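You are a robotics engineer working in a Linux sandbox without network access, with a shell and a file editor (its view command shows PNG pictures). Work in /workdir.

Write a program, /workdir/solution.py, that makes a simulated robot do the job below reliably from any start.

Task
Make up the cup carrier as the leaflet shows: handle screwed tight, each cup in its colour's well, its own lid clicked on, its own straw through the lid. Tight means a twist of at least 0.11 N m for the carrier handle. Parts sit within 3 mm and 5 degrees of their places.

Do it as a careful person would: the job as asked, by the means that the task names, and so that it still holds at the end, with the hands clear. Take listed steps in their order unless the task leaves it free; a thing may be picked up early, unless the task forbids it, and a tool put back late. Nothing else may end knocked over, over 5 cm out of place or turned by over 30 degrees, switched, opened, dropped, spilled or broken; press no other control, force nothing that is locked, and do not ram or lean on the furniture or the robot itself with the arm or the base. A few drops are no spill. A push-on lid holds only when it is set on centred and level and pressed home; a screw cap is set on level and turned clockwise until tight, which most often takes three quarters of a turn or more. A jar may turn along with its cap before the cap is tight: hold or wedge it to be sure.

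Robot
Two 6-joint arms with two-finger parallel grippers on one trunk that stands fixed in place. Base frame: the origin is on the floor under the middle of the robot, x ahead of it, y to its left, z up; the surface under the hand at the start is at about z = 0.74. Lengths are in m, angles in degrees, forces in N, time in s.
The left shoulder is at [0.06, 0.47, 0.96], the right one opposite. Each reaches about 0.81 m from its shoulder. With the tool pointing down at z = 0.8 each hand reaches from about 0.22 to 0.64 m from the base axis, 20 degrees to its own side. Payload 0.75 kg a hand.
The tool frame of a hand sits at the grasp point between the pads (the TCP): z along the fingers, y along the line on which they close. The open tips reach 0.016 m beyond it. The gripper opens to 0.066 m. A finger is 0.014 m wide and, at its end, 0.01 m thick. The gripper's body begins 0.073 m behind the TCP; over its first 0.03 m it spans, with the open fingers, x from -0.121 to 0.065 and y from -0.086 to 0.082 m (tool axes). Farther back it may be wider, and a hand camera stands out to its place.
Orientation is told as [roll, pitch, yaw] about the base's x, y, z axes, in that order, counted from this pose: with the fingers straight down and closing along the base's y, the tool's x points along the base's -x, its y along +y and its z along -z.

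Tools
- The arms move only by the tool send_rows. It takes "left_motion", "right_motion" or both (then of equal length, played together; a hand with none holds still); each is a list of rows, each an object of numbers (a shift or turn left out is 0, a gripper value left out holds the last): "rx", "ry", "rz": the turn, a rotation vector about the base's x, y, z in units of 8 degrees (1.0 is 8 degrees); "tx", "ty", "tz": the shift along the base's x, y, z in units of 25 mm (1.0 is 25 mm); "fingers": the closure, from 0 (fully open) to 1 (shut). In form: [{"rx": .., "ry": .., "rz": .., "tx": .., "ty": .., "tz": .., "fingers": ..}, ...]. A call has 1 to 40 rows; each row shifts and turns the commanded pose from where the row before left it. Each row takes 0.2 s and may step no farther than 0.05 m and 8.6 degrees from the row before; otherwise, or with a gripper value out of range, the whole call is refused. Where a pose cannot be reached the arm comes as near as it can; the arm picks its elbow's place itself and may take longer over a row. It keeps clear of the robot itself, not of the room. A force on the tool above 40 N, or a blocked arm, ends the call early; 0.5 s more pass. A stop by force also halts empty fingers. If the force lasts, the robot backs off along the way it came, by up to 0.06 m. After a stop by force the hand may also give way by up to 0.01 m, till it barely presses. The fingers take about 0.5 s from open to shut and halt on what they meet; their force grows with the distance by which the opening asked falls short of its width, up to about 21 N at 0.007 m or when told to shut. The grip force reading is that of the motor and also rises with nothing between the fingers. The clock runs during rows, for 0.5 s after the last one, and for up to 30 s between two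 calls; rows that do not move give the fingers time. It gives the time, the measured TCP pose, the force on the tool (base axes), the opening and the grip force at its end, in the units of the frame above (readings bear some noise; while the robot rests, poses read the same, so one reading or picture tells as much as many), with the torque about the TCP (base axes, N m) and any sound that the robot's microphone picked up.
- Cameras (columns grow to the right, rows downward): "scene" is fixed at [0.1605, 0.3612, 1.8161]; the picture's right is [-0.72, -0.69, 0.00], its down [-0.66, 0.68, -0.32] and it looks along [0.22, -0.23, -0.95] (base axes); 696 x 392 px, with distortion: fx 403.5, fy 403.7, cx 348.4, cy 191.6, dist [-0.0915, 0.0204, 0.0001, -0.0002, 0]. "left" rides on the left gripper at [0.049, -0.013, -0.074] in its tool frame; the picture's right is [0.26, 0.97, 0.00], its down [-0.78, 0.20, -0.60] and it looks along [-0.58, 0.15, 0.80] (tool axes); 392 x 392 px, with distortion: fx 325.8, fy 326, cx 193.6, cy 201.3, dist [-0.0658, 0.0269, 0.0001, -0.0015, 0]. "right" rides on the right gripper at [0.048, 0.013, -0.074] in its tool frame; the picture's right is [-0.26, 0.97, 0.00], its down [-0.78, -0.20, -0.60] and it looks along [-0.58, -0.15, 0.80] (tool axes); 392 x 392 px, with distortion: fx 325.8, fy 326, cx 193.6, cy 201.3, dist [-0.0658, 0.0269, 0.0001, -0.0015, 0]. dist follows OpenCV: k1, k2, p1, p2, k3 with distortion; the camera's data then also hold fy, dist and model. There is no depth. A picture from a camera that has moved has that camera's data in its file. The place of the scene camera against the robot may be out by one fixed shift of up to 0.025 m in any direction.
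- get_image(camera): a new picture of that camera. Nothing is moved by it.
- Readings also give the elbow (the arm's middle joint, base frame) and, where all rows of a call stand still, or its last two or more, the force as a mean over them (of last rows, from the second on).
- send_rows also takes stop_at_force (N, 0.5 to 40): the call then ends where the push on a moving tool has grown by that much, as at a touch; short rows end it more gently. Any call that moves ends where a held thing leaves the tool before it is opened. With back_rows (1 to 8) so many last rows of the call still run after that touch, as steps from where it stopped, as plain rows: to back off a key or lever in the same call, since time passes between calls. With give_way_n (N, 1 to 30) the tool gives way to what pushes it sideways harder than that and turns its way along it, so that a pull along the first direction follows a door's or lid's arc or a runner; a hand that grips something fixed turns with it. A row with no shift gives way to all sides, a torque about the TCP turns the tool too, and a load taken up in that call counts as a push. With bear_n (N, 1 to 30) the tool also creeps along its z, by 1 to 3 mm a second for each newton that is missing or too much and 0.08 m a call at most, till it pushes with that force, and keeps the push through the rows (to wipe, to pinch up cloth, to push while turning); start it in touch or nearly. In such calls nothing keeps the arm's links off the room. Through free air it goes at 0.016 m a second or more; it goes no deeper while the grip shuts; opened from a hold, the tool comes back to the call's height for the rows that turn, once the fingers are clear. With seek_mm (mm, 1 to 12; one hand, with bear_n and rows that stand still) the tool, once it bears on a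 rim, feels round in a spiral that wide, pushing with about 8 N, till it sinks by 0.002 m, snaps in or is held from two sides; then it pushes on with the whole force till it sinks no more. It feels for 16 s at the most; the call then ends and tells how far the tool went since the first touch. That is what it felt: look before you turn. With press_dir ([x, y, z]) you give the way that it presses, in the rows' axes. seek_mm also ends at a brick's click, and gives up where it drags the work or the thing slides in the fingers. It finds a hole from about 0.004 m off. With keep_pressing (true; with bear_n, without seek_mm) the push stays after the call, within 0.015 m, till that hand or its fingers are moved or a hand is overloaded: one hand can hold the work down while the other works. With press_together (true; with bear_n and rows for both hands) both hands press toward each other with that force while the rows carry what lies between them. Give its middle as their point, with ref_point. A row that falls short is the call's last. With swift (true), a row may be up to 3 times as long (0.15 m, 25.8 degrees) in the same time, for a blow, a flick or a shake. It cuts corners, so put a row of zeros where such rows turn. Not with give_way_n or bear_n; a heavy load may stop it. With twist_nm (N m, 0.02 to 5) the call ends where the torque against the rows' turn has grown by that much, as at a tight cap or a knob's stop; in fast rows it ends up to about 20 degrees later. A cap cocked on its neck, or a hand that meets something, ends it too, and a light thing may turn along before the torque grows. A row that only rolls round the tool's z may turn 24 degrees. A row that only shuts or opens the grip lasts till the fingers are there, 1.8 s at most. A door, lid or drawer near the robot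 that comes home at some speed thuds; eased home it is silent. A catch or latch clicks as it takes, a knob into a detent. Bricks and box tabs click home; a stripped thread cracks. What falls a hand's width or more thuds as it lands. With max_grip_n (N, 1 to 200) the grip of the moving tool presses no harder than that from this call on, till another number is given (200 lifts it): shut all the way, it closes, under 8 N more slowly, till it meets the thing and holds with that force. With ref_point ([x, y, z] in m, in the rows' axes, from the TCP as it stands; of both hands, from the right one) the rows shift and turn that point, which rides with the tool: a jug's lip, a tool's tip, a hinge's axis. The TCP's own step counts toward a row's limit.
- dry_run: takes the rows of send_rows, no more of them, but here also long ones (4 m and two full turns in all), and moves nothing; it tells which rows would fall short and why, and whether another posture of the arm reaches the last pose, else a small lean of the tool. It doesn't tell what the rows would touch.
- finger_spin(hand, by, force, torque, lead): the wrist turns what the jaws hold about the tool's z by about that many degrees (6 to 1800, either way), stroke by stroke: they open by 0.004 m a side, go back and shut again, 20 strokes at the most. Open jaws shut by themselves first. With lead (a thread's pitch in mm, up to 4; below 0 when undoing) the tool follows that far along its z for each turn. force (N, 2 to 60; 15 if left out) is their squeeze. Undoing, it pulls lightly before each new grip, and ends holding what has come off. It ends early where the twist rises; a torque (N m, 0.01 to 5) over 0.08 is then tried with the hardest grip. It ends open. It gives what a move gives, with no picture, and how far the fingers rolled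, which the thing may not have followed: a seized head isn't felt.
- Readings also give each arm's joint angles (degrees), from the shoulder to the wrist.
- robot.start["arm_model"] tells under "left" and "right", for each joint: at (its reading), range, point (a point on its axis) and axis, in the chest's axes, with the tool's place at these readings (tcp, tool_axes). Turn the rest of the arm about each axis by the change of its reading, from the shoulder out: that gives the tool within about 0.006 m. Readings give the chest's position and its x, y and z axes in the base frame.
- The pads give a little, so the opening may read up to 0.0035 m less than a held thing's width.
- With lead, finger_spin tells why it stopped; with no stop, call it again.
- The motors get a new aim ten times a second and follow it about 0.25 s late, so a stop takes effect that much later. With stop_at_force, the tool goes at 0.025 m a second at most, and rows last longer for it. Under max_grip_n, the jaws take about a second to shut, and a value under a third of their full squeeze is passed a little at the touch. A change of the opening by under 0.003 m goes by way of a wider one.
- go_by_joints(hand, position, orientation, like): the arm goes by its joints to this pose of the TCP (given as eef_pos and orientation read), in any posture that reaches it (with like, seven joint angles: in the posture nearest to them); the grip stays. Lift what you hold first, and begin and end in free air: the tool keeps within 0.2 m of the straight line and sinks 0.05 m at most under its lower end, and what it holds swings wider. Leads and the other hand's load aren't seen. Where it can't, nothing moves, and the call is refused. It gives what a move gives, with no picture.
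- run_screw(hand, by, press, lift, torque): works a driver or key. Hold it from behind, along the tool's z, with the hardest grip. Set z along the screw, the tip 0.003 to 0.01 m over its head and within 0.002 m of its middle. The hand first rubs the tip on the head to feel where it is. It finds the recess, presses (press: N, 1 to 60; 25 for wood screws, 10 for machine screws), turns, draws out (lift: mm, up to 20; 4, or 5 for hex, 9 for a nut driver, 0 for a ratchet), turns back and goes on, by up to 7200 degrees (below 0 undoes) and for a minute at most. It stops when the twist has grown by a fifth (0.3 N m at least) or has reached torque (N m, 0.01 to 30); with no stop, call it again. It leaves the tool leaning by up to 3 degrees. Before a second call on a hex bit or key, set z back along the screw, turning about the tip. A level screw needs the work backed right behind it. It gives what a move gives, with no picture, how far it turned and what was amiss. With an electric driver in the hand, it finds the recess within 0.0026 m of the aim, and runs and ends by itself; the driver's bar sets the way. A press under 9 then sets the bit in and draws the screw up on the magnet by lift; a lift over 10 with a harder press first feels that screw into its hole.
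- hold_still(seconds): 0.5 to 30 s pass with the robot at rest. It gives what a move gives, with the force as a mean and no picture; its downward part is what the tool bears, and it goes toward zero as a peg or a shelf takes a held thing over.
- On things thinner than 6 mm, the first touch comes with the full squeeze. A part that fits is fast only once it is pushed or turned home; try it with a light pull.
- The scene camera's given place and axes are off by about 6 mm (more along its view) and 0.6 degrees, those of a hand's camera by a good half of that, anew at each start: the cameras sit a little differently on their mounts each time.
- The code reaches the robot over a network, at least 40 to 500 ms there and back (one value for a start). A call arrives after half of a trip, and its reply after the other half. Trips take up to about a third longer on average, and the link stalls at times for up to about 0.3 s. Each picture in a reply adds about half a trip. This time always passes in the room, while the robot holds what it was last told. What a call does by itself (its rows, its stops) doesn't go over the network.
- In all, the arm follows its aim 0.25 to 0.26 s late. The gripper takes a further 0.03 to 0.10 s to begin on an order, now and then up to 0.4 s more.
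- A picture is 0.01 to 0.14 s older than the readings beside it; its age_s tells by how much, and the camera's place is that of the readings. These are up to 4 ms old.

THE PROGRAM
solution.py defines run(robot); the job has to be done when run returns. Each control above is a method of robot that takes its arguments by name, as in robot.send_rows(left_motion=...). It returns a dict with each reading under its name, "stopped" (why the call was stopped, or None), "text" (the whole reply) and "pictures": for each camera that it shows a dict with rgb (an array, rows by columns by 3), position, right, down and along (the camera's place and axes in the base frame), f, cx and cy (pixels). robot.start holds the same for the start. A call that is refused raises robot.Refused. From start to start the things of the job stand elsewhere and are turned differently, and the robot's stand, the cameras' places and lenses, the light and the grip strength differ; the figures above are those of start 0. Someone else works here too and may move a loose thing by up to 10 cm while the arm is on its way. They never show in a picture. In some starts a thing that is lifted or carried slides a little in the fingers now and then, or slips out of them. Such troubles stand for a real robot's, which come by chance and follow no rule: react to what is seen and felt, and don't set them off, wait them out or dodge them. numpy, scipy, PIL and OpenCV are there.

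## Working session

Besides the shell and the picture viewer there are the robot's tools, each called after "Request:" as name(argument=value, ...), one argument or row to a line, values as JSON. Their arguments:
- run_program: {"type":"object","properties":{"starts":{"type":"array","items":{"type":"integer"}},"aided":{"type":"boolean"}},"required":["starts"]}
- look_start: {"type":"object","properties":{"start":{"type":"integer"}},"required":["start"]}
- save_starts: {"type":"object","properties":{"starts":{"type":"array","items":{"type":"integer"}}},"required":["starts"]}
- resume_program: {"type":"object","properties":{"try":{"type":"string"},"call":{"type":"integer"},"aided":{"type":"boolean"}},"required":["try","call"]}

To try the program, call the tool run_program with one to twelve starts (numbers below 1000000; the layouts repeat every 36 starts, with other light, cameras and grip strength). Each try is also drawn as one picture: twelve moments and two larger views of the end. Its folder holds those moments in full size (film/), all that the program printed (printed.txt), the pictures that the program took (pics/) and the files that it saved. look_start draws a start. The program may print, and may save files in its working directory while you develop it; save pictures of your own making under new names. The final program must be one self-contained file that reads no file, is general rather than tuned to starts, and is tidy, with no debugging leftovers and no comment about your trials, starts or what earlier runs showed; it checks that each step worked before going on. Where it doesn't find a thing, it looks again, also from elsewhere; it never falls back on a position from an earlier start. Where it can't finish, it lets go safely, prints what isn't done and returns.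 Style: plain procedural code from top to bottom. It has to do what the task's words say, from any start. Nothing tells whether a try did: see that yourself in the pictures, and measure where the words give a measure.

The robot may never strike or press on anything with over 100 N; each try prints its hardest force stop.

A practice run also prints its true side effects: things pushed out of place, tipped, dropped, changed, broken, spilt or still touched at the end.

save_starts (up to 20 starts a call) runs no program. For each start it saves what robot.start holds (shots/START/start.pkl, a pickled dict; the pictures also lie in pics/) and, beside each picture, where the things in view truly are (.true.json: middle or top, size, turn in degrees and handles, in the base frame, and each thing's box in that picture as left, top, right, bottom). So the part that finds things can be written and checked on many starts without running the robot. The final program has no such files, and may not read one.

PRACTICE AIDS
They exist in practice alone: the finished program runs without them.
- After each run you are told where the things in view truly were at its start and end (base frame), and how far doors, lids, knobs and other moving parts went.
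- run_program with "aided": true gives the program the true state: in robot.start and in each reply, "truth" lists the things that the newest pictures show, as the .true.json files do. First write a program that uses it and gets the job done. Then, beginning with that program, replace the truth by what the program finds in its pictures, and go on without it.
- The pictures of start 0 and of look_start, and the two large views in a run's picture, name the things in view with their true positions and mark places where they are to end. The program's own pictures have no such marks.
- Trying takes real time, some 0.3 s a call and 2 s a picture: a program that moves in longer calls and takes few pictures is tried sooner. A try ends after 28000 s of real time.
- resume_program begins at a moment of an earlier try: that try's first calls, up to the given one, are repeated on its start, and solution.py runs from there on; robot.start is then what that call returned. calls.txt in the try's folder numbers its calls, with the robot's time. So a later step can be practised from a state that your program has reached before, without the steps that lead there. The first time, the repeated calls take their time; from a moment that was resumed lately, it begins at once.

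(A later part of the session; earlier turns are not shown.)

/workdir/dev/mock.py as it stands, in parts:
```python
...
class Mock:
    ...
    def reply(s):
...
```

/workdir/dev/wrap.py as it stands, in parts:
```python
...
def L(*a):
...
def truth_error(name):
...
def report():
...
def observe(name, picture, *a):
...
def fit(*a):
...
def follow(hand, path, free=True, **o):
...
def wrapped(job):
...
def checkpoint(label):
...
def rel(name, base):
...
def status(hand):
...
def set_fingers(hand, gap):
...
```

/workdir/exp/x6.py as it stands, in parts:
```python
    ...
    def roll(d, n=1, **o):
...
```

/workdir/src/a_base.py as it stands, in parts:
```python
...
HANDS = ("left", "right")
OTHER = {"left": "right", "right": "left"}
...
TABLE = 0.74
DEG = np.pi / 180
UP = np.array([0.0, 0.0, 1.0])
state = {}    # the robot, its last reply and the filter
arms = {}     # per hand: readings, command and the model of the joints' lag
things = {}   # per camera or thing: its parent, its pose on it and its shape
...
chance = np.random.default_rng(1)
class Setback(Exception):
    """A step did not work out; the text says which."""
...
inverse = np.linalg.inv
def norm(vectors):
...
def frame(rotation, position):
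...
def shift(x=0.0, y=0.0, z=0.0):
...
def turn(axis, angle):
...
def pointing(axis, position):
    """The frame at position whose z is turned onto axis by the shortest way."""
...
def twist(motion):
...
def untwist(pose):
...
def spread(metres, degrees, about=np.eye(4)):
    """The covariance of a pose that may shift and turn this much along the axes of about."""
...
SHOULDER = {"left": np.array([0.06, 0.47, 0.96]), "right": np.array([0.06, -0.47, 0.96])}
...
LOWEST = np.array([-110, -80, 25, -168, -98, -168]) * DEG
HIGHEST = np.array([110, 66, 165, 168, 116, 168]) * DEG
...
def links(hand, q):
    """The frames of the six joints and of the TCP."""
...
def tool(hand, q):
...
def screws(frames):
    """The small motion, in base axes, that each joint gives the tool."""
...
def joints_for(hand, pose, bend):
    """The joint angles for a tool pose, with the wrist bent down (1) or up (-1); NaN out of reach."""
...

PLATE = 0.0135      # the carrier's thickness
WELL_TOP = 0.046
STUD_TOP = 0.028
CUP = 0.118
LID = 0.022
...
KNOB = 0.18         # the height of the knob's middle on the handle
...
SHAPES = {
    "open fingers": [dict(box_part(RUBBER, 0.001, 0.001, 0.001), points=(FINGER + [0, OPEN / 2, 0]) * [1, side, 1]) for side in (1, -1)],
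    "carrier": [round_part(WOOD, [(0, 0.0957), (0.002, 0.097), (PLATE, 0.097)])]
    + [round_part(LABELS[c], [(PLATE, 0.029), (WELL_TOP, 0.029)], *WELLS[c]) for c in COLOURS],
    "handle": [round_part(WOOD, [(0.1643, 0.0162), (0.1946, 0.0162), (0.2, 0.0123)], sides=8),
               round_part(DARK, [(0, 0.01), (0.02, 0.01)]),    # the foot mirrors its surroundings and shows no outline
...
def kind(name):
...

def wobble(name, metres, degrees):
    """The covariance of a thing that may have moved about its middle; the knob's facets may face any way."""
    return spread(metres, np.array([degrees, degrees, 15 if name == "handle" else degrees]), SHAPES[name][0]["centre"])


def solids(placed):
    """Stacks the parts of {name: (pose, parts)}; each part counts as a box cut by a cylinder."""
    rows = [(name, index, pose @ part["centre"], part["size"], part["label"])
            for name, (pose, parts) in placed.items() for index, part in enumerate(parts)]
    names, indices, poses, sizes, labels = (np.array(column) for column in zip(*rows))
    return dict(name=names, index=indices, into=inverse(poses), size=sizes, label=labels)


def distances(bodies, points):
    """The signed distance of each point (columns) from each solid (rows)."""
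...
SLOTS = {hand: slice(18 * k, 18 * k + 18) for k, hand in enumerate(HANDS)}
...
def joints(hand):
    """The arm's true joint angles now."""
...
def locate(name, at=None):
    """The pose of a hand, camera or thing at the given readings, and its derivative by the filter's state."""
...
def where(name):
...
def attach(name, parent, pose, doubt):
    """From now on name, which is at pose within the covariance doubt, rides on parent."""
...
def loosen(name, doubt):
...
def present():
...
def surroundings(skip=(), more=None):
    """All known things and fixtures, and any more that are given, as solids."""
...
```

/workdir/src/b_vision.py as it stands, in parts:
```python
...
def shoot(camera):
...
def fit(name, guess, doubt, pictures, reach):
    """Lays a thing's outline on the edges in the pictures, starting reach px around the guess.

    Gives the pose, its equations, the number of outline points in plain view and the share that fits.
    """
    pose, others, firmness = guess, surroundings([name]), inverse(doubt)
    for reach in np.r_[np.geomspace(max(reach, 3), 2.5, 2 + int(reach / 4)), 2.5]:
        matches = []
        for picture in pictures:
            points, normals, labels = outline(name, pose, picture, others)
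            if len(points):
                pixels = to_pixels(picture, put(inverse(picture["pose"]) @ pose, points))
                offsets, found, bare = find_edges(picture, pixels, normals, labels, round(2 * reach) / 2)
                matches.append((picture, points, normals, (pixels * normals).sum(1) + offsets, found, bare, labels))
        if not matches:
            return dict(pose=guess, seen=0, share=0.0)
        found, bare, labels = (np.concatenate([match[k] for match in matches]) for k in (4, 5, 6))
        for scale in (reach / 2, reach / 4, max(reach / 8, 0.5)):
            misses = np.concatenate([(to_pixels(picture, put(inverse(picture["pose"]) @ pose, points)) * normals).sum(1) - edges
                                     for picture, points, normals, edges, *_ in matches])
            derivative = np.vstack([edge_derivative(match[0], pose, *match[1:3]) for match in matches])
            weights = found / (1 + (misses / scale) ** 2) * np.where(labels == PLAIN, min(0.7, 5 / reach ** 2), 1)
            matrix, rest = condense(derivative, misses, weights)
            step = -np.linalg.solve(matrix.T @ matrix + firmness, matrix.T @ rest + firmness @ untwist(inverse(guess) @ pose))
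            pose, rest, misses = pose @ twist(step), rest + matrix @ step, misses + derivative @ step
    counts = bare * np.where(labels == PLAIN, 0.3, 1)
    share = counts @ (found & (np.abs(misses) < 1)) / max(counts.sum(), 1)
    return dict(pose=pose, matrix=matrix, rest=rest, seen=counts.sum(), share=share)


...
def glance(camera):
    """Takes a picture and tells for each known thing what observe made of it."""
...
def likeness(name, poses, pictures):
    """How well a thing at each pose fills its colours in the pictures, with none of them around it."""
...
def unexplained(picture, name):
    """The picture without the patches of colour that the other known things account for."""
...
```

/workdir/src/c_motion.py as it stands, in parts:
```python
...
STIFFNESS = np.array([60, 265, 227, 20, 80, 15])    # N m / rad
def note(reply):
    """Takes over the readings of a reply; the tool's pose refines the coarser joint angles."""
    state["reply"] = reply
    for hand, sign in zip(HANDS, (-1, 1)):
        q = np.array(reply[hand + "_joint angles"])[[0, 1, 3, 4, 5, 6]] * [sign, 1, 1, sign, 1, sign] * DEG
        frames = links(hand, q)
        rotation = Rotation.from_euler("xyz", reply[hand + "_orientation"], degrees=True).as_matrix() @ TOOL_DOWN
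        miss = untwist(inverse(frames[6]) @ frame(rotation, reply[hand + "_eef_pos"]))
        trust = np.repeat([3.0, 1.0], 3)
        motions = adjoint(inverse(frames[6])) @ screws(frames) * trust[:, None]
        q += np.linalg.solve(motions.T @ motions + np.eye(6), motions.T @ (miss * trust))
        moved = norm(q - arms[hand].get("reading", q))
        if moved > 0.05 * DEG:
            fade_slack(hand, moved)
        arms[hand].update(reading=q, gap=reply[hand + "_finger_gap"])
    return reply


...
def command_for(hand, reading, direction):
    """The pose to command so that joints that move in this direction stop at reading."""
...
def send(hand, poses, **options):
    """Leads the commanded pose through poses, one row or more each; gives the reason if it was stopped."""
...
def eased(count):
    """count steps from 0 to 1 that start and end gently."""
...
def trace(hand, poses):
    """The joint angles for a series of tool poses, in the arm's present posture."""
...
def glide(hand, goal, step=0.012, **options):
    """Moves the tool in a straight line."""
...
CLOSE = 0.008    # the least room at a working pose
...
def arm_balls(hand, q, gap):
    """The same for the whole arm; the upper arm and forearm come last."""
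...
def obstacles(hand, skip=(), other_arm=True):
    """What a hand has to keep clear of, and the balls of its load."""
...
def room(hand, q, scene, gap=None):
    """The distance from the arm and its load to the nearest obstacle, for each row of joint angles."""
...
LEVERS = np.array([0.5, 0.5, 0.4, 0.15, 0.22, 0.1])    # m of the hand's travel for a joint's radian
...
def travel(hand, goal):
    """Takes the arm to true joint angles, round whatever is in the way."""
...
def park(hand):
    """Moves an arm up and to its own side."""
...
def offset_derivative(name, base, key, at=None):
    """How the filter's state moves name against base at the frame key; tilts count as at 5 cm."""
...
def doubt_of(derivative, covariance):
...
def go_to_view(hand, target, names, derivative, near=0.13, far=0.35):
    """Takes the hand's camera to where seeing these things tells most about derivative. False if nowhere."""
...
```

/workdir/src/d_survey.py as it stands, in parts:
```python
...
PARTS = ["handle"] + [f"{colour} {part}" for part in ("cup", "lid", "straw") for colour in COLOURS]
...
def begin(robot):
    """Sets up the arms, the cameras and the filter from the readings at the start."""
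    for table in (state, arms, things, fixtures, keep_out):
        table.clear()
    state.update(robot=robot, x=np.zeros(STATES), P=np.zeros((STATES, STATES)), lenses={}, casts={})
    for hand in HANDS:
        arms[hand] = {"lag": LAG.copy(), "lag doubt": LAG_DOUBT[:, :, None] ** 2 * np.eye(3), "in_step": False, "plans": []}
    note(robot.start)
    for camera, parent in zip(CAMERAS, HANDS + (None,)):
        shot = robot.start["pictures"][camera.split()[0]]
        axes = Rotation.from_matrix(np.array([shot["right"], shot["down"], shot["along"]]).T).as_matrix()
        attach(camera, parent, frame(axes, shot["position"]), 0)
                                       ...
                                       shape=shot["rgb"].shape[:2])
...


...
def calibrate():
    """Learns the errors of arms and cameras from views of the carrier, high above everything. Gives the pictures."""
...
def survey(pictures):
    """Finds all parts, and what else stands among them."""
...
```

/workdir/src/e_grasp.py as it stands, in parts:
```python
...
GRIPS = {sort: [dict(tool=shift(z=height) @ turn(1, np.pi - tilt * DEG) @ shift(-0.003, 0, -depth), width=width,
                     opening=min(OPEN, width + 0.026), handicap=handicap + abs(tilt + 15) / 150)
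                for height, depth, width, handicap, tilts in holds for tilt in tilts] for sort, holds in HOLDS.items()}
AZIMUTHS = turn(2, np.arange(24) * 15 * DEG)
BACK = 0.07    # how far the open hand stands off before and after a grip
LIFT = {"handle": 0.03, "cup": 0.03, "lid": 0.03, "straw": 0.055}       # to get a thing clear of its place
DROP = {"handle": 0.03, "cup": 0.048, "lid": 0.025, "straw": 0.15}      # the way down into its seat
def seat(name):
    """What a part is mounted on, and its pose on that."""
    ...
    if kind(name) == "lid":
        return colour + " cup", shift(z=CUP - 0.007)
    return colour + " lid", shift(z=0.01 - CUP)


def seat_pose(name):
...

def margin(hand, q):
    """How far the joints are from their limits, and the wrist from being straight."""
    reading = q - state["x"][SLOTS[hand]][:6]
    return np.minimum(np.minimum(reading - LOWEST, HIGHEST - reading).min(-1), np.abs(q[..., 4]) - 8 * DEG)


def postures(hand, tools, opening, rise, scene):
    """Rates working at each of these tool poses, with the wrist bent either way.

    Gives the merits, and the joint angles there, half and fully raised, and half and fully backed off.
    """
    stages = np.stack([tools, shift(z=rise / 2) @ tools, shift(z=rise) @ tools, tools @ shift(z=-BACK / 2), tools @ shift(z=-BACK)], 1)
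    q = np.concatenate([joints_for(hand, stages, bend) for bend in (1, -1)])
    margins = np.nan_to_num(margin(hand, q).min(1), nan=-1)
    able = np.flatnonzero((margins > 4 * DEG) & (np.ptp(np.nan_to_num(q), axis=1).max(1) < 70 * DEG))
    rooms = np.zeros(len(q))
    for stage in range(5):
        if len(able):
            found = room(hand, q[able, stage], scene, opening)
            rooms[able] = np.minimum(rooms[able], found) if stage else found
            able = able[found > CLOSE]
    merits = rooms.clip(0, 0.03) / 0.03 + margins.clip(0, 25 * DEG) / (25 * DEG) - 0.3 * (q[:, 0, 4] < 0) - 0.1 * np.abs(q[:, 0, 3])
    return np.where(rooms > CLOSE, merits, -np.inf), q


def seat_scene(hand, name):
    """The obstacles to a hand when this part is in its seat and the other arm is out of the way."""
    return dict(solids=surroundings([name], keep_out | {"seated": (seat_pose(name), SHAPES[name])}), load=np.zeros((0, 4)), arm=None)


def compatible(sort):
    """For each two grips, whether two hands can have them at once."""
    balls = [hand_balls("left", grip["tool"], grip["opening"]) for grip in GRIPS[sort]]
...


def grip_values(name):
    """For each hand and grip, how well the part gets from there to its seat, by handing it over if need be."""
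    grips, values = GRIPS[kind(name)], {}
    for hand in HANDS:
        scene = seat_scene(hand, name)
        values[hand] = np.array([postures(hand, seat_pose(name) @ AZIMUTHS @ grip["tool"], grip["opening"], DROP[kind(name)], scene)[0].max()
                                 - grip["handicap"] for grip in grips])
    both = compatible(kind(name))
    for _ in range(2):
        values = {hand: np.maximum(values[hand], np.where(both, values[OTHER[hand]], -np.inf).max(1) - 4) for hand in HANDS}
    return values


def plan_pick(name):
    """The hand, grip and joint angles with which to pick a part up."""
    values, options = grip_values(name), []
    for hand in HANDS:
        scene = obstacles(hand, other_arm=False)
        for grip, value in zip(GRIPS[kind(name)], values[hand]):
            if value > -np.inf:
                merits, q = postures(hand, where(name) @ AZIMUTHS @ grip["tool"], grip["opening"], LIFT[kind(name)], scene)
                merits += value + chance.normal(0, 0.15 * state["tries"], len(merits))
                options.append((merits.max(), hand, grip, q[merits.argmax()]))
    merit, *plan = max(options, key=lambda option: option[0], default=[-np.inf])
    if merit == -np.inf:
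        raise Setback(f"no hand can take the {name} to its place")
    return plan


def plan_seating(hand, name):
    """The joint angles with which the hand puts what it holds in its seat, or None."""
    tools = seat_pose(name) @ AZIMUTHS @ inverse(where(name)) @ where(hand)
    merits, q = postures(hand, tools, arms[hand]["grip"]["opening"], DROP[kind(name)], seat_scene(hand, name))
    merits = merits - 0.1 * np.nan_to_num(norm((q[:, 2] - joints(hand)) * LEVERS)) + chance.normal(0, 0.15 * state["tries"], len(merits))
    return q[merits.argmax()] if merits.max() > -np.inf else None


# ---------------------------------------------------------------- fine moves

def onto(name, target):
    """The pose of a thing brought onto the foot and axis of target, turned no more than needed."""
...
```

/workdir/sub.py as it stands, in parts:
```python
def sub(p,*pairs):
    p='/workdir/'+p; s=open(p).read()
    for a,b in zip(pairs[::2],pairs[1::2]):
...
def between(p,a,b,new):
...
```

```bash
cd /workdir && cat > /tmp/p5.py <<'E'
import sys; sys.path.insert(0,'/workdir')
from sub import *
between('src/a_base.py','def wobble','def solids','''def wobble(name, metres, degrees):
    """The covariance of a thing that may have moved about its middle.

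    The carrier stays flat on the table, and the facets of the handle's knob may face any way.
    """
    if name == "carrier":
        return spread(np.array([metres, metres, 0.0003]), np.array([0.1, 0.1, degrees]))
    return spread(metres, np.array([degrees, degrees, 15 if name == "handle" else degrees]), SHAPES[name][0]["centre"])


''')
sub('src/b_vision.py','''    share = counts @ (found & (np.abs(misses) < 1)) / max(counts.sum(), 1)
''','''    nearness = min(norm((picture["pose"] - pose @ SHAPES[name][0]["centre"])[:3, 3]) for picture in pictures)
    share = counts @ (found & (np.abs(misses) < np.clip(0.2 / nearness, 1, 2))) / max(counts.sum(), 1)
''')
open('/workdir/src/b_vision.py','a').write('''

def retrace(name, picture, doubt):
    """Like observe, for a thing that may have moved as far as the covariance doubt."""
    pose, bare = locate(name, picture["at"])[0], [unexplained(picture, name)]
    guesses = pose @ twist(chance.multivariate_normal(np.zeros(6), doubt, 2500) * chance.random((2500, 1)))
    guesses = [pose, *guesses[np.argsort(-likeness(name, guesses, bare))[:3]]]
    results = [fit(name, guess, wobble(name, 0.003, 3), bare, 10) for guess in guesses]
    scores = np.array([result["share"] * result["seen"] / (result["seen"] + 8) for result in results])
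    if scores[1:].max() > max(scores[0] + 0.1, 0.6):
        attach(name, things[name]["parent"], results[scores.argmax()]["pose"], wobble(name, 0.004, 3))
        return observe(name, picture)
    return observe(name, picture, results[0]["pose"] if scores[0] > 0.7 else None)
''')
sub('src/c_motion.py','''    state["reply"] = reply
''','''    state["reply"] = reply
    state["clicked"] |= any(sound in str(reply.get("heard")) for sound in ("snap", "click"))
''')
sub('src/d_survey.py','lenses={}, casts={})','lenses={}, casts={}, clicked=False, tries=0, done=set())')
sub('src/e_grasp.py','CUP - 0.007','CUP - 0.0063')
between('src/e_grasp.py','def margin(','def compatible','''def margin(hand, q):
    """How far the joints are from their limits, and the wrist from being straight."""
    reading = q - state["x"][SLOTS[hand]][:6]
    return np.minimum(np.minimum(reading - LOWEST, HIGHEST - reading).min(-1), np.abs(q[..., 4]) - 8 * DEG)


def postures(hand, tools, opening, rise, scene):
    """Rates working at each of these tool poses, with the wrist bent either way.

    Gives the merits, and the joint angles there, half and fully raised, and half and fully backed off.
    """
    stages = np.stack([tools, shift(z=rise / 2) @ tools, shift(z=rise) @ tools, tools @ shift(z=-BACK / 2), tools @ shift(z=-BACK)], 1)
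    q = np.concatenate([joints_for(hand, stages, bend) for bend in (1, -1)])
    margins = np.nan_to_num(margin(hand, q).min(1), nan=-1)
    able = np.flatnonzero((margins > 4 * DEG) & (np.ptp(np.nan_to_num(q), axis=1).max(1) < 70 * DEG))
    rooms = np.zeros(len(q))
    for stage in range(5):
        if len(able):
            found = room(hand, q[able, stage], scene, opening)
            rooms[able] = np.minimum(rooms[able], found) if stage else found
            able = able[found > CLOSE]
    stretch = (70 * DEG - q[:, 0, 2]).clip(0)    # a straight elbow is unsteady
    merits = rooms.clip(0, 0.03) / 0.03 + margins.clip(0, 25 * DEG) / (25 * DEG) - stretch - 0.3 * (q[:, 0, 4] < 0) - 0.1 * np.abs(q[:, 0, 3])
    return np.where(rooms > CLOSE, merits, -np.inf), q


def scene_with(name, pose, arm=None):
    """The obstacles to an empty hand if a part were at pose; arm holds the other arm's balls, if it is in the way."""
    return dict(solids=surroundings([name], keep_out | {"part": (pose, SHAPES[name])}), load=np.zeros((0, 4)), arm=arm)


''')
between('src/e_grasp.py','def grip_values',None,'''def grip_values(name):
    """For each hand and grip, how well the part gets from there to its seat, with the other hand's help if need be."""
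    sort, values = kind(name), {}
    scene = scene_with(name, seat_pose(name))
    handicaps = np.array([grip["handicap"] for grip in GRIPS[sort]])
    for hand in HANDS:
        values[hand] = np.array([postures(hand, seat_pose(name) @ AZIMUTHS @ grip["tool"], grip["opening"], DROP[sort], scene)[0].max()
                                 for grip in GRIPS[sort]]) - handicaps
    stands = np.array([sort != "straw" and grip["tool"][2, 2] < -0.6 for grip in GRIPS[sort]])
    by_table = np.where(stands, max(values[hand][stands].max(initial=-np.inf) for hand in HANDS) - 2.5 - handicaps, -np.inf)
    values, both = {hand: np.maximum(values[hand], by_table) for hand in HANDS}, compatible(sort)
    for _ in range(2):
        values = {hand: np.maximum(values[hand], np.where(both, values[OTHER[hand]], -np.inf).max(1) - 4 - handicaps) for hand in HANDS}
    return values


def best_grip(hand, name, pose, values, rise, scene):
    """The best way to take a part at pose: its merit, the hand, the grip and the joint angles."""
    best = (-np.inf, hand, None, None)
    for index in np.argsort(-values):
        grip = GRIPS[kind(name)][index]
        if values[index] + 2 > best[0]:
            merits, q = postures(hand, pose @ AZIMUTHS @ grip["tool"], grip["opening"], rise, scene)
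            merits += values[index] + chance.normal(0, 0.15 * state["tries"], len(merits))
            if merits.max() > best[0]:
                best = (merits.max(), hand, grip, q[merits.argmax()])
    return best


def plan_pick(name):
    """The hand, grip and joint angles with which to pick a part up."""
    values, scene = grip_values(name), scene_with(name, where(name))
    merit, *plan = max((best_grip(hand, name, where(name), values[hand], LIFT[kind(name)], scene) for hand in HANDS), key=lambda way: way[0])
    if merit == -np.inf:
        raise Setback(f"no hand can take the {name} to its place")
    return plan


def plan_placing(hand, name, pose, rise):
    """The merit and the joint angles with which a hand puts what it holds at pose."""
    tools = pose @ AZIMUTHS @ inverse(where(name)) @ where(hand)
    merits, q = postures(hand, tools, arms[hand]["grip"]["opening"], rise, scene_with(name, pose))
    merits += chance.normal(0, 0.15 * state["tries"], len(merits)) - 0.1 * np.nan_to_num(norm((q[:, 2] - joints(hand)) * LEVERS))
    return merits.max(), q[merits.argmax()]


def plan_relay(hand, name, values):
    """A free spot at which the hand can stand its part for the other hand: the merit and the joint angles."""
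    places = chance.dirichlet(np.full(len(state["places"]), 0.2), 400) @ state["places"]
    spots = np.c_[places, np.full(len(places), TABLE + BOARD)]
    spots = spots[distances(surroundings([name]), spots).min(0) > 0.065]
    reach = np.max([norm(spots - SHOULDER[each]) for each in HANDS], 0)
    options = [(-np.inf, None)]
    for spot in spots[np.argsort(reach)[:60:4]]:
        merit, stages = plan_placing(hand, name, shift(*spot), LIFT[kind(name)])
        if merit > -np.inf:
            taken = best_grip(OTHER[hand], name, shift(*spot), values, LIFT[kind(name)], scene_with(name, shift(*spot)))[0]
            options.append((merit + max(taken, -10), stages))
    return max(options, key=lambda option: option[0])


def plan_handover(giver, name, values):
    """The giver's joint angles, and the taker's grip and joint angles, for passing a part on in the air."""
    middles = chance.normal([np.mean(state["places"][:, 0]), 0.0, 1.06], [0.02, 0.08, 0.04], (600, 3))
    poses = frame(Rotation.random(len(middles), random_state=chance).as_matrix(), middles) @ inverse(SHAPES[name][0]["centre"])
    opening, best = arms[giver]["grip"]["opening"], (-np.inf,)
    merits, q = postures(giver, poses @ inverse(where(name)) @ where(giver), opening, 0, obstacles(giver, other_arm=False))
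    for index in np.argsort(-merits)[:30]:
        if merits[index] > -np.inf:
            pose = poses[index % len(poses)]
            centres, radii = arm_balls(giver, q[index, [0, 4]], opening)
            merit, _, *plan = best_grip(OTHER[giver], name, pose, values, 0, scene_with(name, pose, (centres.reshape(-1, 3), np.tile(radii, 2))))
            if merit + merits[index] > best[0]:
                best = (merit + merits[index], q[index], *plan)
    if best[0] == -np.inf:
        raise Setback(f"the {name} cannot be brought to its place")
    return best[1:]


def plan_stroke():
    """The hand and grip for the longest clockwise turn of the handle, the joint angles to begin with, and the turn."""
    scene, count, options = scene_with("handle", where("handle")), len(AZIMUTHS), []
    following = np.roll(np.arange(2 * count).reshape(2, count), 1, axis=1).ravel()
    for hand in HANDS:
        for grip in (grip for grip in GRIPS["handle"] if grip["width"] > 0.02):
            merits, q = postures(hand, where("handle") @ AZIMUTHS @ grip["tool"], grip["opening"], 0, scene)
            linked = (merits > -np.inf) & (merits[following] > -np.inf) & (np.abs(q[following, 0] - q[:, 0]).max(1) < 40 * DEG)
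            for first in np.flatnonzero(linked):
                chain = [first]
                while linked[chain[-1]] and len(chain) < count:
                    chain.append(following[chain[-1]])
                    worth = np.log(len(chain)) + 0.25 * merits[chain].min() - 0.3 * grip["handicap"] + 0.15 * (first % 3 == 0)
                    options.append((worth + chance.normal(0, 0.04 * state["tries"]), hand, grip, q[chain], (len(chain) - 1) * 2 * np.pi / count))
    if not options:
        raise Setback("no hand can turn the handle")
    return max(options, key=lambda option: option[0])[1:]
''')
sub('src/a_base.py','PLATE = 0.0135 ','BOARD = 0.008       # the thickness of the boards on the table\nPLATE = 0.0135 ')
E
python3 /tmp/p5.py
cat > src/f_skills.py <<'E'


# ---------------------------------------------------------------- fine moves

def onto(name, target):
    """The pose of a thing brought onto the foot and axis of target, turned no more than needed."""
    relative = inverse(target) @ where(name)
    return target @ inverse(pointing(relative[:3, 2], np.zeros(3))) @ frame(relative[:3, :3], np.zeros(3))


def tool_for(name, pose):
    """The tool pose that takes a held thing to pose."""
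    return pose @ inverse(where(name)) @ where(things[name]["parent"])


def settle(hand, goal, key):
    """Glides to goal, and corrects until a point that rides with the tool, now at key, is about there."""
    key = inverse(where(hand)) @ key[:, 3]
    for _ in range(3):
        glide(hand, goal)
        if norm((where(hand) - goal) @ key * [1, 1, 0.5, 0]) < 0.0014:
            return


def leaning(hand, q, force, point):
    """The joint angles to aim for, so that an arm that is held at q presses down with force at point."""
    return q - force * np.r_[UP, np.cross(point, UP)] @ screws(links(hand, q)) / STIFFNESS


def press(hand, name, force):
    """Presses a held part down on what it stands on, and eases off again."""
    start = joints(hand)
    follow(hand, start + eased(4)[:, None] * (leaning(hand, start, force, where(name)[:3, 3]) - start), free=False)
    ease_off(hand)


def ease_off(hand):
    send(hand, [command_for(hand, arms[hand]["reading"], 0)])


def grip_doubt(name, scale):
    """The covariance of a held thing that may have slid and swivelled between the pads."""
    pads = inverse(where(name)) @ where(things[name]["parent"]) @ shift(0.003, 0, 0.006)
    return spread(np.array([0.0015, 0.0004, 0.0015]) * scale, np.array([0.7, 2, 0.7]) * scale, pads) + wobble(name, 0, 0)


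def inspect(hand, doubts, key, derivative, tolerance):
    """Looks from this hand, then from the other, until all things in doubts are seen and derivative is known well.

    doubts holds how far each thing may have moved since it was last seen.
    """
    unseen = dict(doubts)
    for look in range(5):
        viewer = OTHER[hand] if look else hand
        if look and not go_to_view(viewer, key[:3, 3], list(doubts), derivative):
            break
        picture = shoot(viewer + " camera")
        for name in doubts:
            if name not in unseen:
                observe(name, picture)
            elif retrace(name, picture, unseen[name]):
                del unseen[name]
        if not unseen and (doubt_of(derivative, state["P"]) < tolerance or look >= 2):
            break
    if unseen:
        raise Setback(f"the {next(iter(unseen))} is not where it should be")


# ---------------------------------------------------------------- taking, passing on and putting down

def holds(hand):
    return abs(arms[hand]["gap"] - arms[hand]["grip"]["width"] + 0.002) < 0.0055


def close_on(hand, name, grip, stages):
    """Goes to stand off a thing, steers in by sight, and closes the fingers on it."""
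    planned, goal = where(name), tool(hand, stages[0])
    arms[hand]["grip"] = grip
    set_fingers(hand, grip["opening"])
    travel(hand, stages[4])
    spot = np.r_[0, 0, (inverse(planned) @ goal)[2, 3], 1]
    moving = "carrier" if things[name]["parent"] == "carrier" else name
    loosen(moving, wobble(moving, 0.003, 1.5))
    for back in (0.03, 0):
        picture = shoot(hand + " camera")
        seen = {each: observe(each, picture) for each in present() if each != name}
        seen[name] = retrace(name, picture, wobble(name, 0.01, 8))
        if (not seen[name] if back else seen[name] is False) or norm((where(name) - planned) @ spot) > 0.015:
            raise Setback(f"the {name} is not where it was")
        tilt = pointing(inverse(planned)[:3, :3] @ where(name)[:3, 2], np.zeros(3))
        aim = frame(planned[:3, :3], (where(name) @ spot)[:3]) @ tilt @ shift(z=-spot[2]) @ inverse(planned) @ goal
        settle(hand, aim @ shift(z=-back), where(hand))
    set_fingers(hand, 0)
    if not holds(hand):
        raise Setback(f"the {hand} hand did not get hold of the {name}")


def take_up(hand, name):
    """Notes that a thing rides in the hand; the fingers centre it and turn its axis square to their closing line."""
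    pose = inverse(where(hand)) @ where(name)
    axis = pose[:3, 2] * [1, 0, 1]
    pose = frame(pose[:3, :3], pose[:3, 3] * [1, 0, 1]) @ pointing(axis @ pose[:3, :3], np.zeros(3))
    attach(name, hand, where(hand) @ pose, 0)
    loosen(name, grip_doubt(name, 1))


def release(hand):
    """Opens the fingers and backs the hand off."""
    set_fingers(hand, arms[hand]["grip"]["opening"])
    glide(hand, where(hand) @ shift(z=-BACK), free=False)
    arms[hand]["plans"] = []


def pick(name):
    hand, grip, stages = plan_pick(name)
    park(OTHER[hand])
    close_on(hand, name, grip, stages)
    take_up(hand, name)
    glide(hand, shift(z=LIFT[kind(name)]) @ where(hand), free=False)
    glance(hand + " camera")


def hand_over(giver, name, values):
    taker = OTHER[giver]
    presenting, grip, stages = plan_handover(giver, name, values)
    park(taker)
    travel(giver, presenting[0])
    loosen(name, grip_doubt(name, 1))
    close_on(taker, name, grip, stages)
    take_up(taker, name)
    release(giver)
    park(giver)


def put_down(hand, name, stages):
    """Stands a held part on the table, or on a board if there is one."""
    park(OTHER[hand])
    travel(hand, stages[2])
    for depth in (0, BOARD):
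        goal = shift(z=-depth) @ tool(hand, stages[0])
        glide(hand, goal, 0.006, free=False)
    ease_off(hand)
    attach(name, None, where(name), wobble(name, 0.003, 3))
    release(hand)
    glance(hand + " camera")


# ---------------------------------------------------------------- seating

RIM = {"handle": STUD_TOP - PLATE, "cup": WELL_TOP - PLATE, "lid": 0.0063, "straw": CUP + LID - 0.01}    # heights over the seat
HOVER = 0.01    # over that rim, while lining up


def height(name):
    return (inverse(seat_pose(name)) @ where(name))[2, 3]


def over_seat(name, above):
    """The tool pose that holds a part on its seat's axis, this far above the seat."""
    return tool_for(name, onto(name, seat_pose(name) @ shift(z=above)))


def line_up(hand, name):
    """Lines a held part up over its seat, by sight."""
    base = seat(name)[0]
    loosen(name, grip_doubt(name, 1.5))
    loosen("carrier", wobble("carrier", 0.002, 1))
    doubts = {base: wobble(base, 0.003, 2), name: grip_doubt(name, 8)} if base != "carrier" else {name: grip_doubt(name, 8)}
    planned = seat_pose(name)
    inspect(hand, {"carrier": wobble("carrier", 0.02, 15)} | doubts, where(name), offset_derivative(name, base, where(name)), 0.001)
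    if norm((seat_pose(name) - planned)[:3, 3]) > 0.012:
        raise Setback("the carrier has moved")
    settle(hand, over_seat(name, RIM[kind(name)] + HOVER), where(name))
    glance(hand + " camera")


def lower(hand, name, above):
    """Leads a held part down its seat's axis; gives the height at which it ends."""
    glide(hand, over_seat(name, above), 0.006, free=False)
    return height(name)


def insert(hand, name):
    """Lowers a part that is lined up into its seat. False if it is stopped at the rim."""
    sort = kind(name)
    if sort == "lid":
        state["clicked"] = False
        if lower(hand, name, 0.001) > 0.003:
            lower(hand, name, -0.002)
        press(hand, name, 18)
        return state["clicked"]
    if not any(lower(hand, name, RIM[sort] - depth) < RIM[sort] - 0.004 for depth in (0.009, 0.012)):
        return False
    if sort == "handle":
        press(hand, name, 6)
    else:
        lower(hand, name, 0)
        ease_off(hand)
    return True


def seated(name):
    """Whether a part is in its seat; the handle may still ride high on its thread."""
    if name not in things or seat(name)[0] not in things or things[name]["parent"] in HANDS:
        return False
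    middle = shift(z=0.01) if name == "handle" else SHAPES[name][0]["centre"]
    offset = inverse(seat_pose(name) @ middle) @ where(name) @ middle
    return norm(offset[:3, 3] * [1, 1, 0.45 if name == "handle" else 1]) < 0.004 and offset[2, 2] > np.cos(5 * DEG)


def install(hand, name, stages):
    """Puts a held part in its seat, lets go and checks how it sits."""
    base = seat(name)[0]
    park(OTHER[hand])
    arms[hand]["plans"] = list(stages)
    travel(hand, stages[2])
    for _ in range(3):
        line_up(hand, name)
        if insert(hand, name):
            break
        lower(hand, name, RIM[kind(name)] + HOVER)
    else:
        raise Setback(f"the {name} does not go into its place")
    attach(name, base, where(name), wobble(name, 0.002, 1.5))
    release(hand)
    loosen("carrier", wobble("carrier", 0.002, 1))
    inspect(hand, {name: wobble(name, 0.006, 4)}, where(name), offset_derivative(name, base, where(name)), 0.0013)
    if not seated(name):
        raise Setback(f"the {name} does not sit right")


# ---------------------------------------------------------------- screwing

PITCH = 0.0013
BEARING = 6    # N on the handle, so that the table holds the carrier with well over the twist that is asked for


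def stroke():
    """Turns the handle clockwise once, bearing down on it; gives how far the carrier turned along."""
    hand, grip, chain, angle = plan_stroke()
    park(OTHER[hand])
    close_on(hand, "handle", grip, chain[0])
    before = where("carrier")
    knob = where(hand) @ (inverse(where(hand)) @ where("handle") @ [0, 0, KNOB, 1] * [1, 0, 1, 1])
    turns = -angle * eased(int(angle / (5 * DEG)) + 2)
    path = trace(hand, shift(*knob[:2], turns * PITCH / (2 * np.pi)) @ turn(2, turns) @ shift(*-knob[:2]) @ where(hand))
    follow(hand, [leaning(hand, q, BEARING, knob[:3]) for q in path], free=False)
    ease_off(hand)
    release(hand)
    handle = inverse(before) @ where("handle") @ turn(2, -angle)
    loosen("carrier", wobble("carrier", 0.005, 3))
    inspect(hand, {"carrier": wobble("carrier", 0.015, 120)}, before, locate("carrier")[1] * 0, 1)
    along = -untwist(inverse(before) @ where("carrier"))[5]
    attach("handle", "carrier", where("carrier") @ handle @ turn(2, along), wobble("handle", 0.001, 0.5))
    return along
E
cat > exp/x7.py <<'E'
def job(robot):
    begin(robot)
    survey(calibrate())
    state["places"] = np.array([where(n)[:2, 3] for n in PARTS + ["carrier"]])
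    report(); checkpoint('survey')
    name = 'handle'
    pick(name); hand = things[name]['parent']
    merit, stages = plan_placing(hand, name, seat_pose(name), DROP[name])
    install(hand, name, stages); L('==', rel(name, 'carrier'), truth_error(name))
    checkpoint('stud')
    for k in range(14):
        a = stroke(); L('== along', a / DEG, rel(name, 'carrier'), truth_error(name), truth_error('carrier'))
        if a > 20 * DEG: break
    checkpoint('tight')
_plan_stroke = plan_stroke
def plan_stroke():
    r = _plan_stroke(); L('== stroke', r[0], 'tilt %.0f' % np.degrees(np.arctan2(r[1]['tool'][0, 2], -r[1]['tool'][2, 2])), (r[2][0, 0] / DEG).round(), (r[2][-1, 0] / DEG).round(), r[3] / DEG); return r
_ease_off = ease_off
def ease_off(hand):
    L('== before easing', status(hand)); _ease_off(hand)
_lower = lower
def lower(hand, name, above):
    r = _lower(hand, name, above); L('== lower', above, rel(name, seat(name)[0]), status(hand)); return r
run = wrapped(job)
E
python3 build.py dev/wrap.py exp/x7.py && python3 -c "import solution"
```

```text
(no output)
```

Request:
run_program(
  starts=[0,14],
  aided=true,
)

```text
start 0: the program ran to its end; ended at 17 s after 7 calls; force stops 0; side effects: none; picture: runs/021_start0/film.png
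truly, at the start (base frame, m): cup carrier middle [0.381, 0.134, 0.763], turned -100.0 degrees; juice cup middle [0.411, 0.566, 0.799], turned 2.0 degrees; cup straw middle [0.435, -0.13, 0.835], turned -90.0 degrees; juice cup middle [0.402, 0.413, 0.807], turned -179.0 degrees; cup straw middle [0.525, -0.065, 0.835], turned -90.0 degrees; juice cup middle [0.584, 0.463, 0.807], turned -105.0 degrees; cup straw middle [0.435, -0.06, 0.835], turned -90.0 degrees; carrier handle middle [0.597, -0.181, 0.84], turned 1.0 degrees; cup lid middle [0.32, 0.324, 0.759], turned 33.0 degrees; cup lid middle [0.45, -0.285, 0.755], turned 115.0 degrees; cup lid middle [0.334, -0.248, 0.759], turned -80.0 degrees; lid board middle [0.425, -0.135, 0.764], turned -90.0 degrees; cup board middle [0.425, 0.395, 0.744], turned -90.0 degrees; carrier leaflet middle [0.716, 0.167, 0.873], turned -89.0 degrees
truly, at the end (base frame, m): cup carrier middle [0.381, 0.134, 0.763], turned -100.0 degrees; juice cup middle [0.411, 0.566, 0.799], turned 2.0 degrees; cup straw middle [0.435, -0.13, 0.835], turned -90.0 degrees; juice cup middle [0.402, 0.413, 0.807], turned -179.0 degrees; cup straw middle [0.525, -0.065, 0.835], turned -90.0 degrees; juice cup middle [0.584, 0.463, 0.807], turned -105.0 degrees; cup straw middle [0.435, -0.06, 0.835], turned -90.0 degrees; carrier handle middle [0.597, -0.181, 0.84], turned 1.0 degrees; cup lid middle [0.32, 0.324, 0.759], turned 33.0 degrees; cup lid middle [0.45, -0.285, 0.755], turned 115.0 degrees; cup lid middle [0.334, -0.248, 0.759], turned -80.0 degrees; cup board middle [0.425, 0.395, 0.744], turned -90.0 degrees
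    r = _fit(*a); _LASTFIT[0] = (r['share'], r['seen']); return r
  File "solution.py", line 541, in fit
    pose, others, firmness = guess, surroundings([name]), inverse(doubt)
                                    ~~~~~~~~~~~~^^^^^^^^
  File "solution.py", line 357, in surroundings
    return solids({name: entry for name, entry in placed.items() if name not in skip})
  File "solution.py", line 234, in solids
    names, indices, poses, sizes, labels = (np.array(column) for column in zip(*rows))
    ^^^^^^^^^^^^^^^^^^^^^^^^^^^^^^^^^^^^
ValueError: not enough values to unpack (expected 5, got 0)

start 14: the program ran to its end; ended at 12 s after 7 calls; force stops 0; side effects: none; picture: runs/021_start14/film.png
truly, at the start (base frame, m): cup carrier middle [0.588, 0.027, 0.763], turned 172.0 degrees; juice cup middle [0.655, 0.483, 0.778], turned -173.0 degrees; cup straw middle [0.539, -0.229, 0.835], turned -86.0 degrees; juice cup middle [0.558, 0.19, 0.807], turned -74.0 degrees; cup straw middle [0.625, -0.158, 0.835], turned -86.0 degrees; juice cup middle [0.644, 0.229, 0.807], turned 96.0 degrees; cup straw middle [0.535, -0.159, 0.835], turned -86.0 degrees; carrier handle middle [0.561, -0.34, 0.848], turned 120.0 degrees; cup lid middle [0.42, 0.264, 0.759], turned 131.0 degrees; cup lid middle [0.388, -0.16, 0.759], turned -154.0 degrees; cup lid middle [0.469, -0.336, 0.759], turned 99.0 degrees; lid board middle [0.53, -0.235, 0.764], turned -86.0 degrees; fresh cartridge middle [0.59, 0.818, 0.825], turned -90.0 degrees; filter hood middle [0.59, 0.855, 0.839], turned -90.0 degrees; scrap tray middle [0.585, 0.61, 0.755], turned -90.0 degrees; fresh cartridge middle [0.59, 0.892, 0.825], turned -90.0 degrees
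truly, at the end (base frame, m): cup carrier middle [0.588, 0.027, 0.763], turned 172.0 degrees; juice cup middle [0.655, 0.483, 0.778], turned -173.0 degrees; cup straw middle [0.539, -0.229, 0.835], turned -86.0 degrees; juice cup middle [0.558, 0.19, 0.807], turned -74.0 degrees; cup straw middle [0.625, -0.158, 0.835], turned -86.0 degrees; juice cup middle [0.644, 0.229, 0.807], turned 96.0 degrees; cup straw middle [0.535, -0.159, 0.835], turned -86.0 degrees; carrier handle middle [0.561, -0.34, 0.848], turned 120.0 degrees; cup lid middle [0.42, 0.264, 0.759], turned 131.0 degrees; cup lid middle [0.388, -0.16, 0.759], turned -154.0 degrees; cup lid middle [0.469, -0.336, 0.759], turned 99.0 degrees
    r = _fit(*a); _LASTFIT[0] = (r['share'], r['seen']); return r
  File "solution.py", line 541, in fit
    pose, others, firmness = guess, surroundings([name]), inverse(doubt)
                                    ~~~~~~~~~~~~^^^^^^^^
  File "solution.py", line 357, in surroundings
    return solids({name: entry for name, entry in placed.items() if name not in skip})
  File "solution.py", line 234, in solids
    names, indices, poses, sizes, labels = (np.array(column) for column in zip(*rows))
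    ^^^^^^^^^^^^^^^^^^^^^^^^^^^^^^^^^^^^
ValueError: not enough values to unpack (expected 5, got 0)
```

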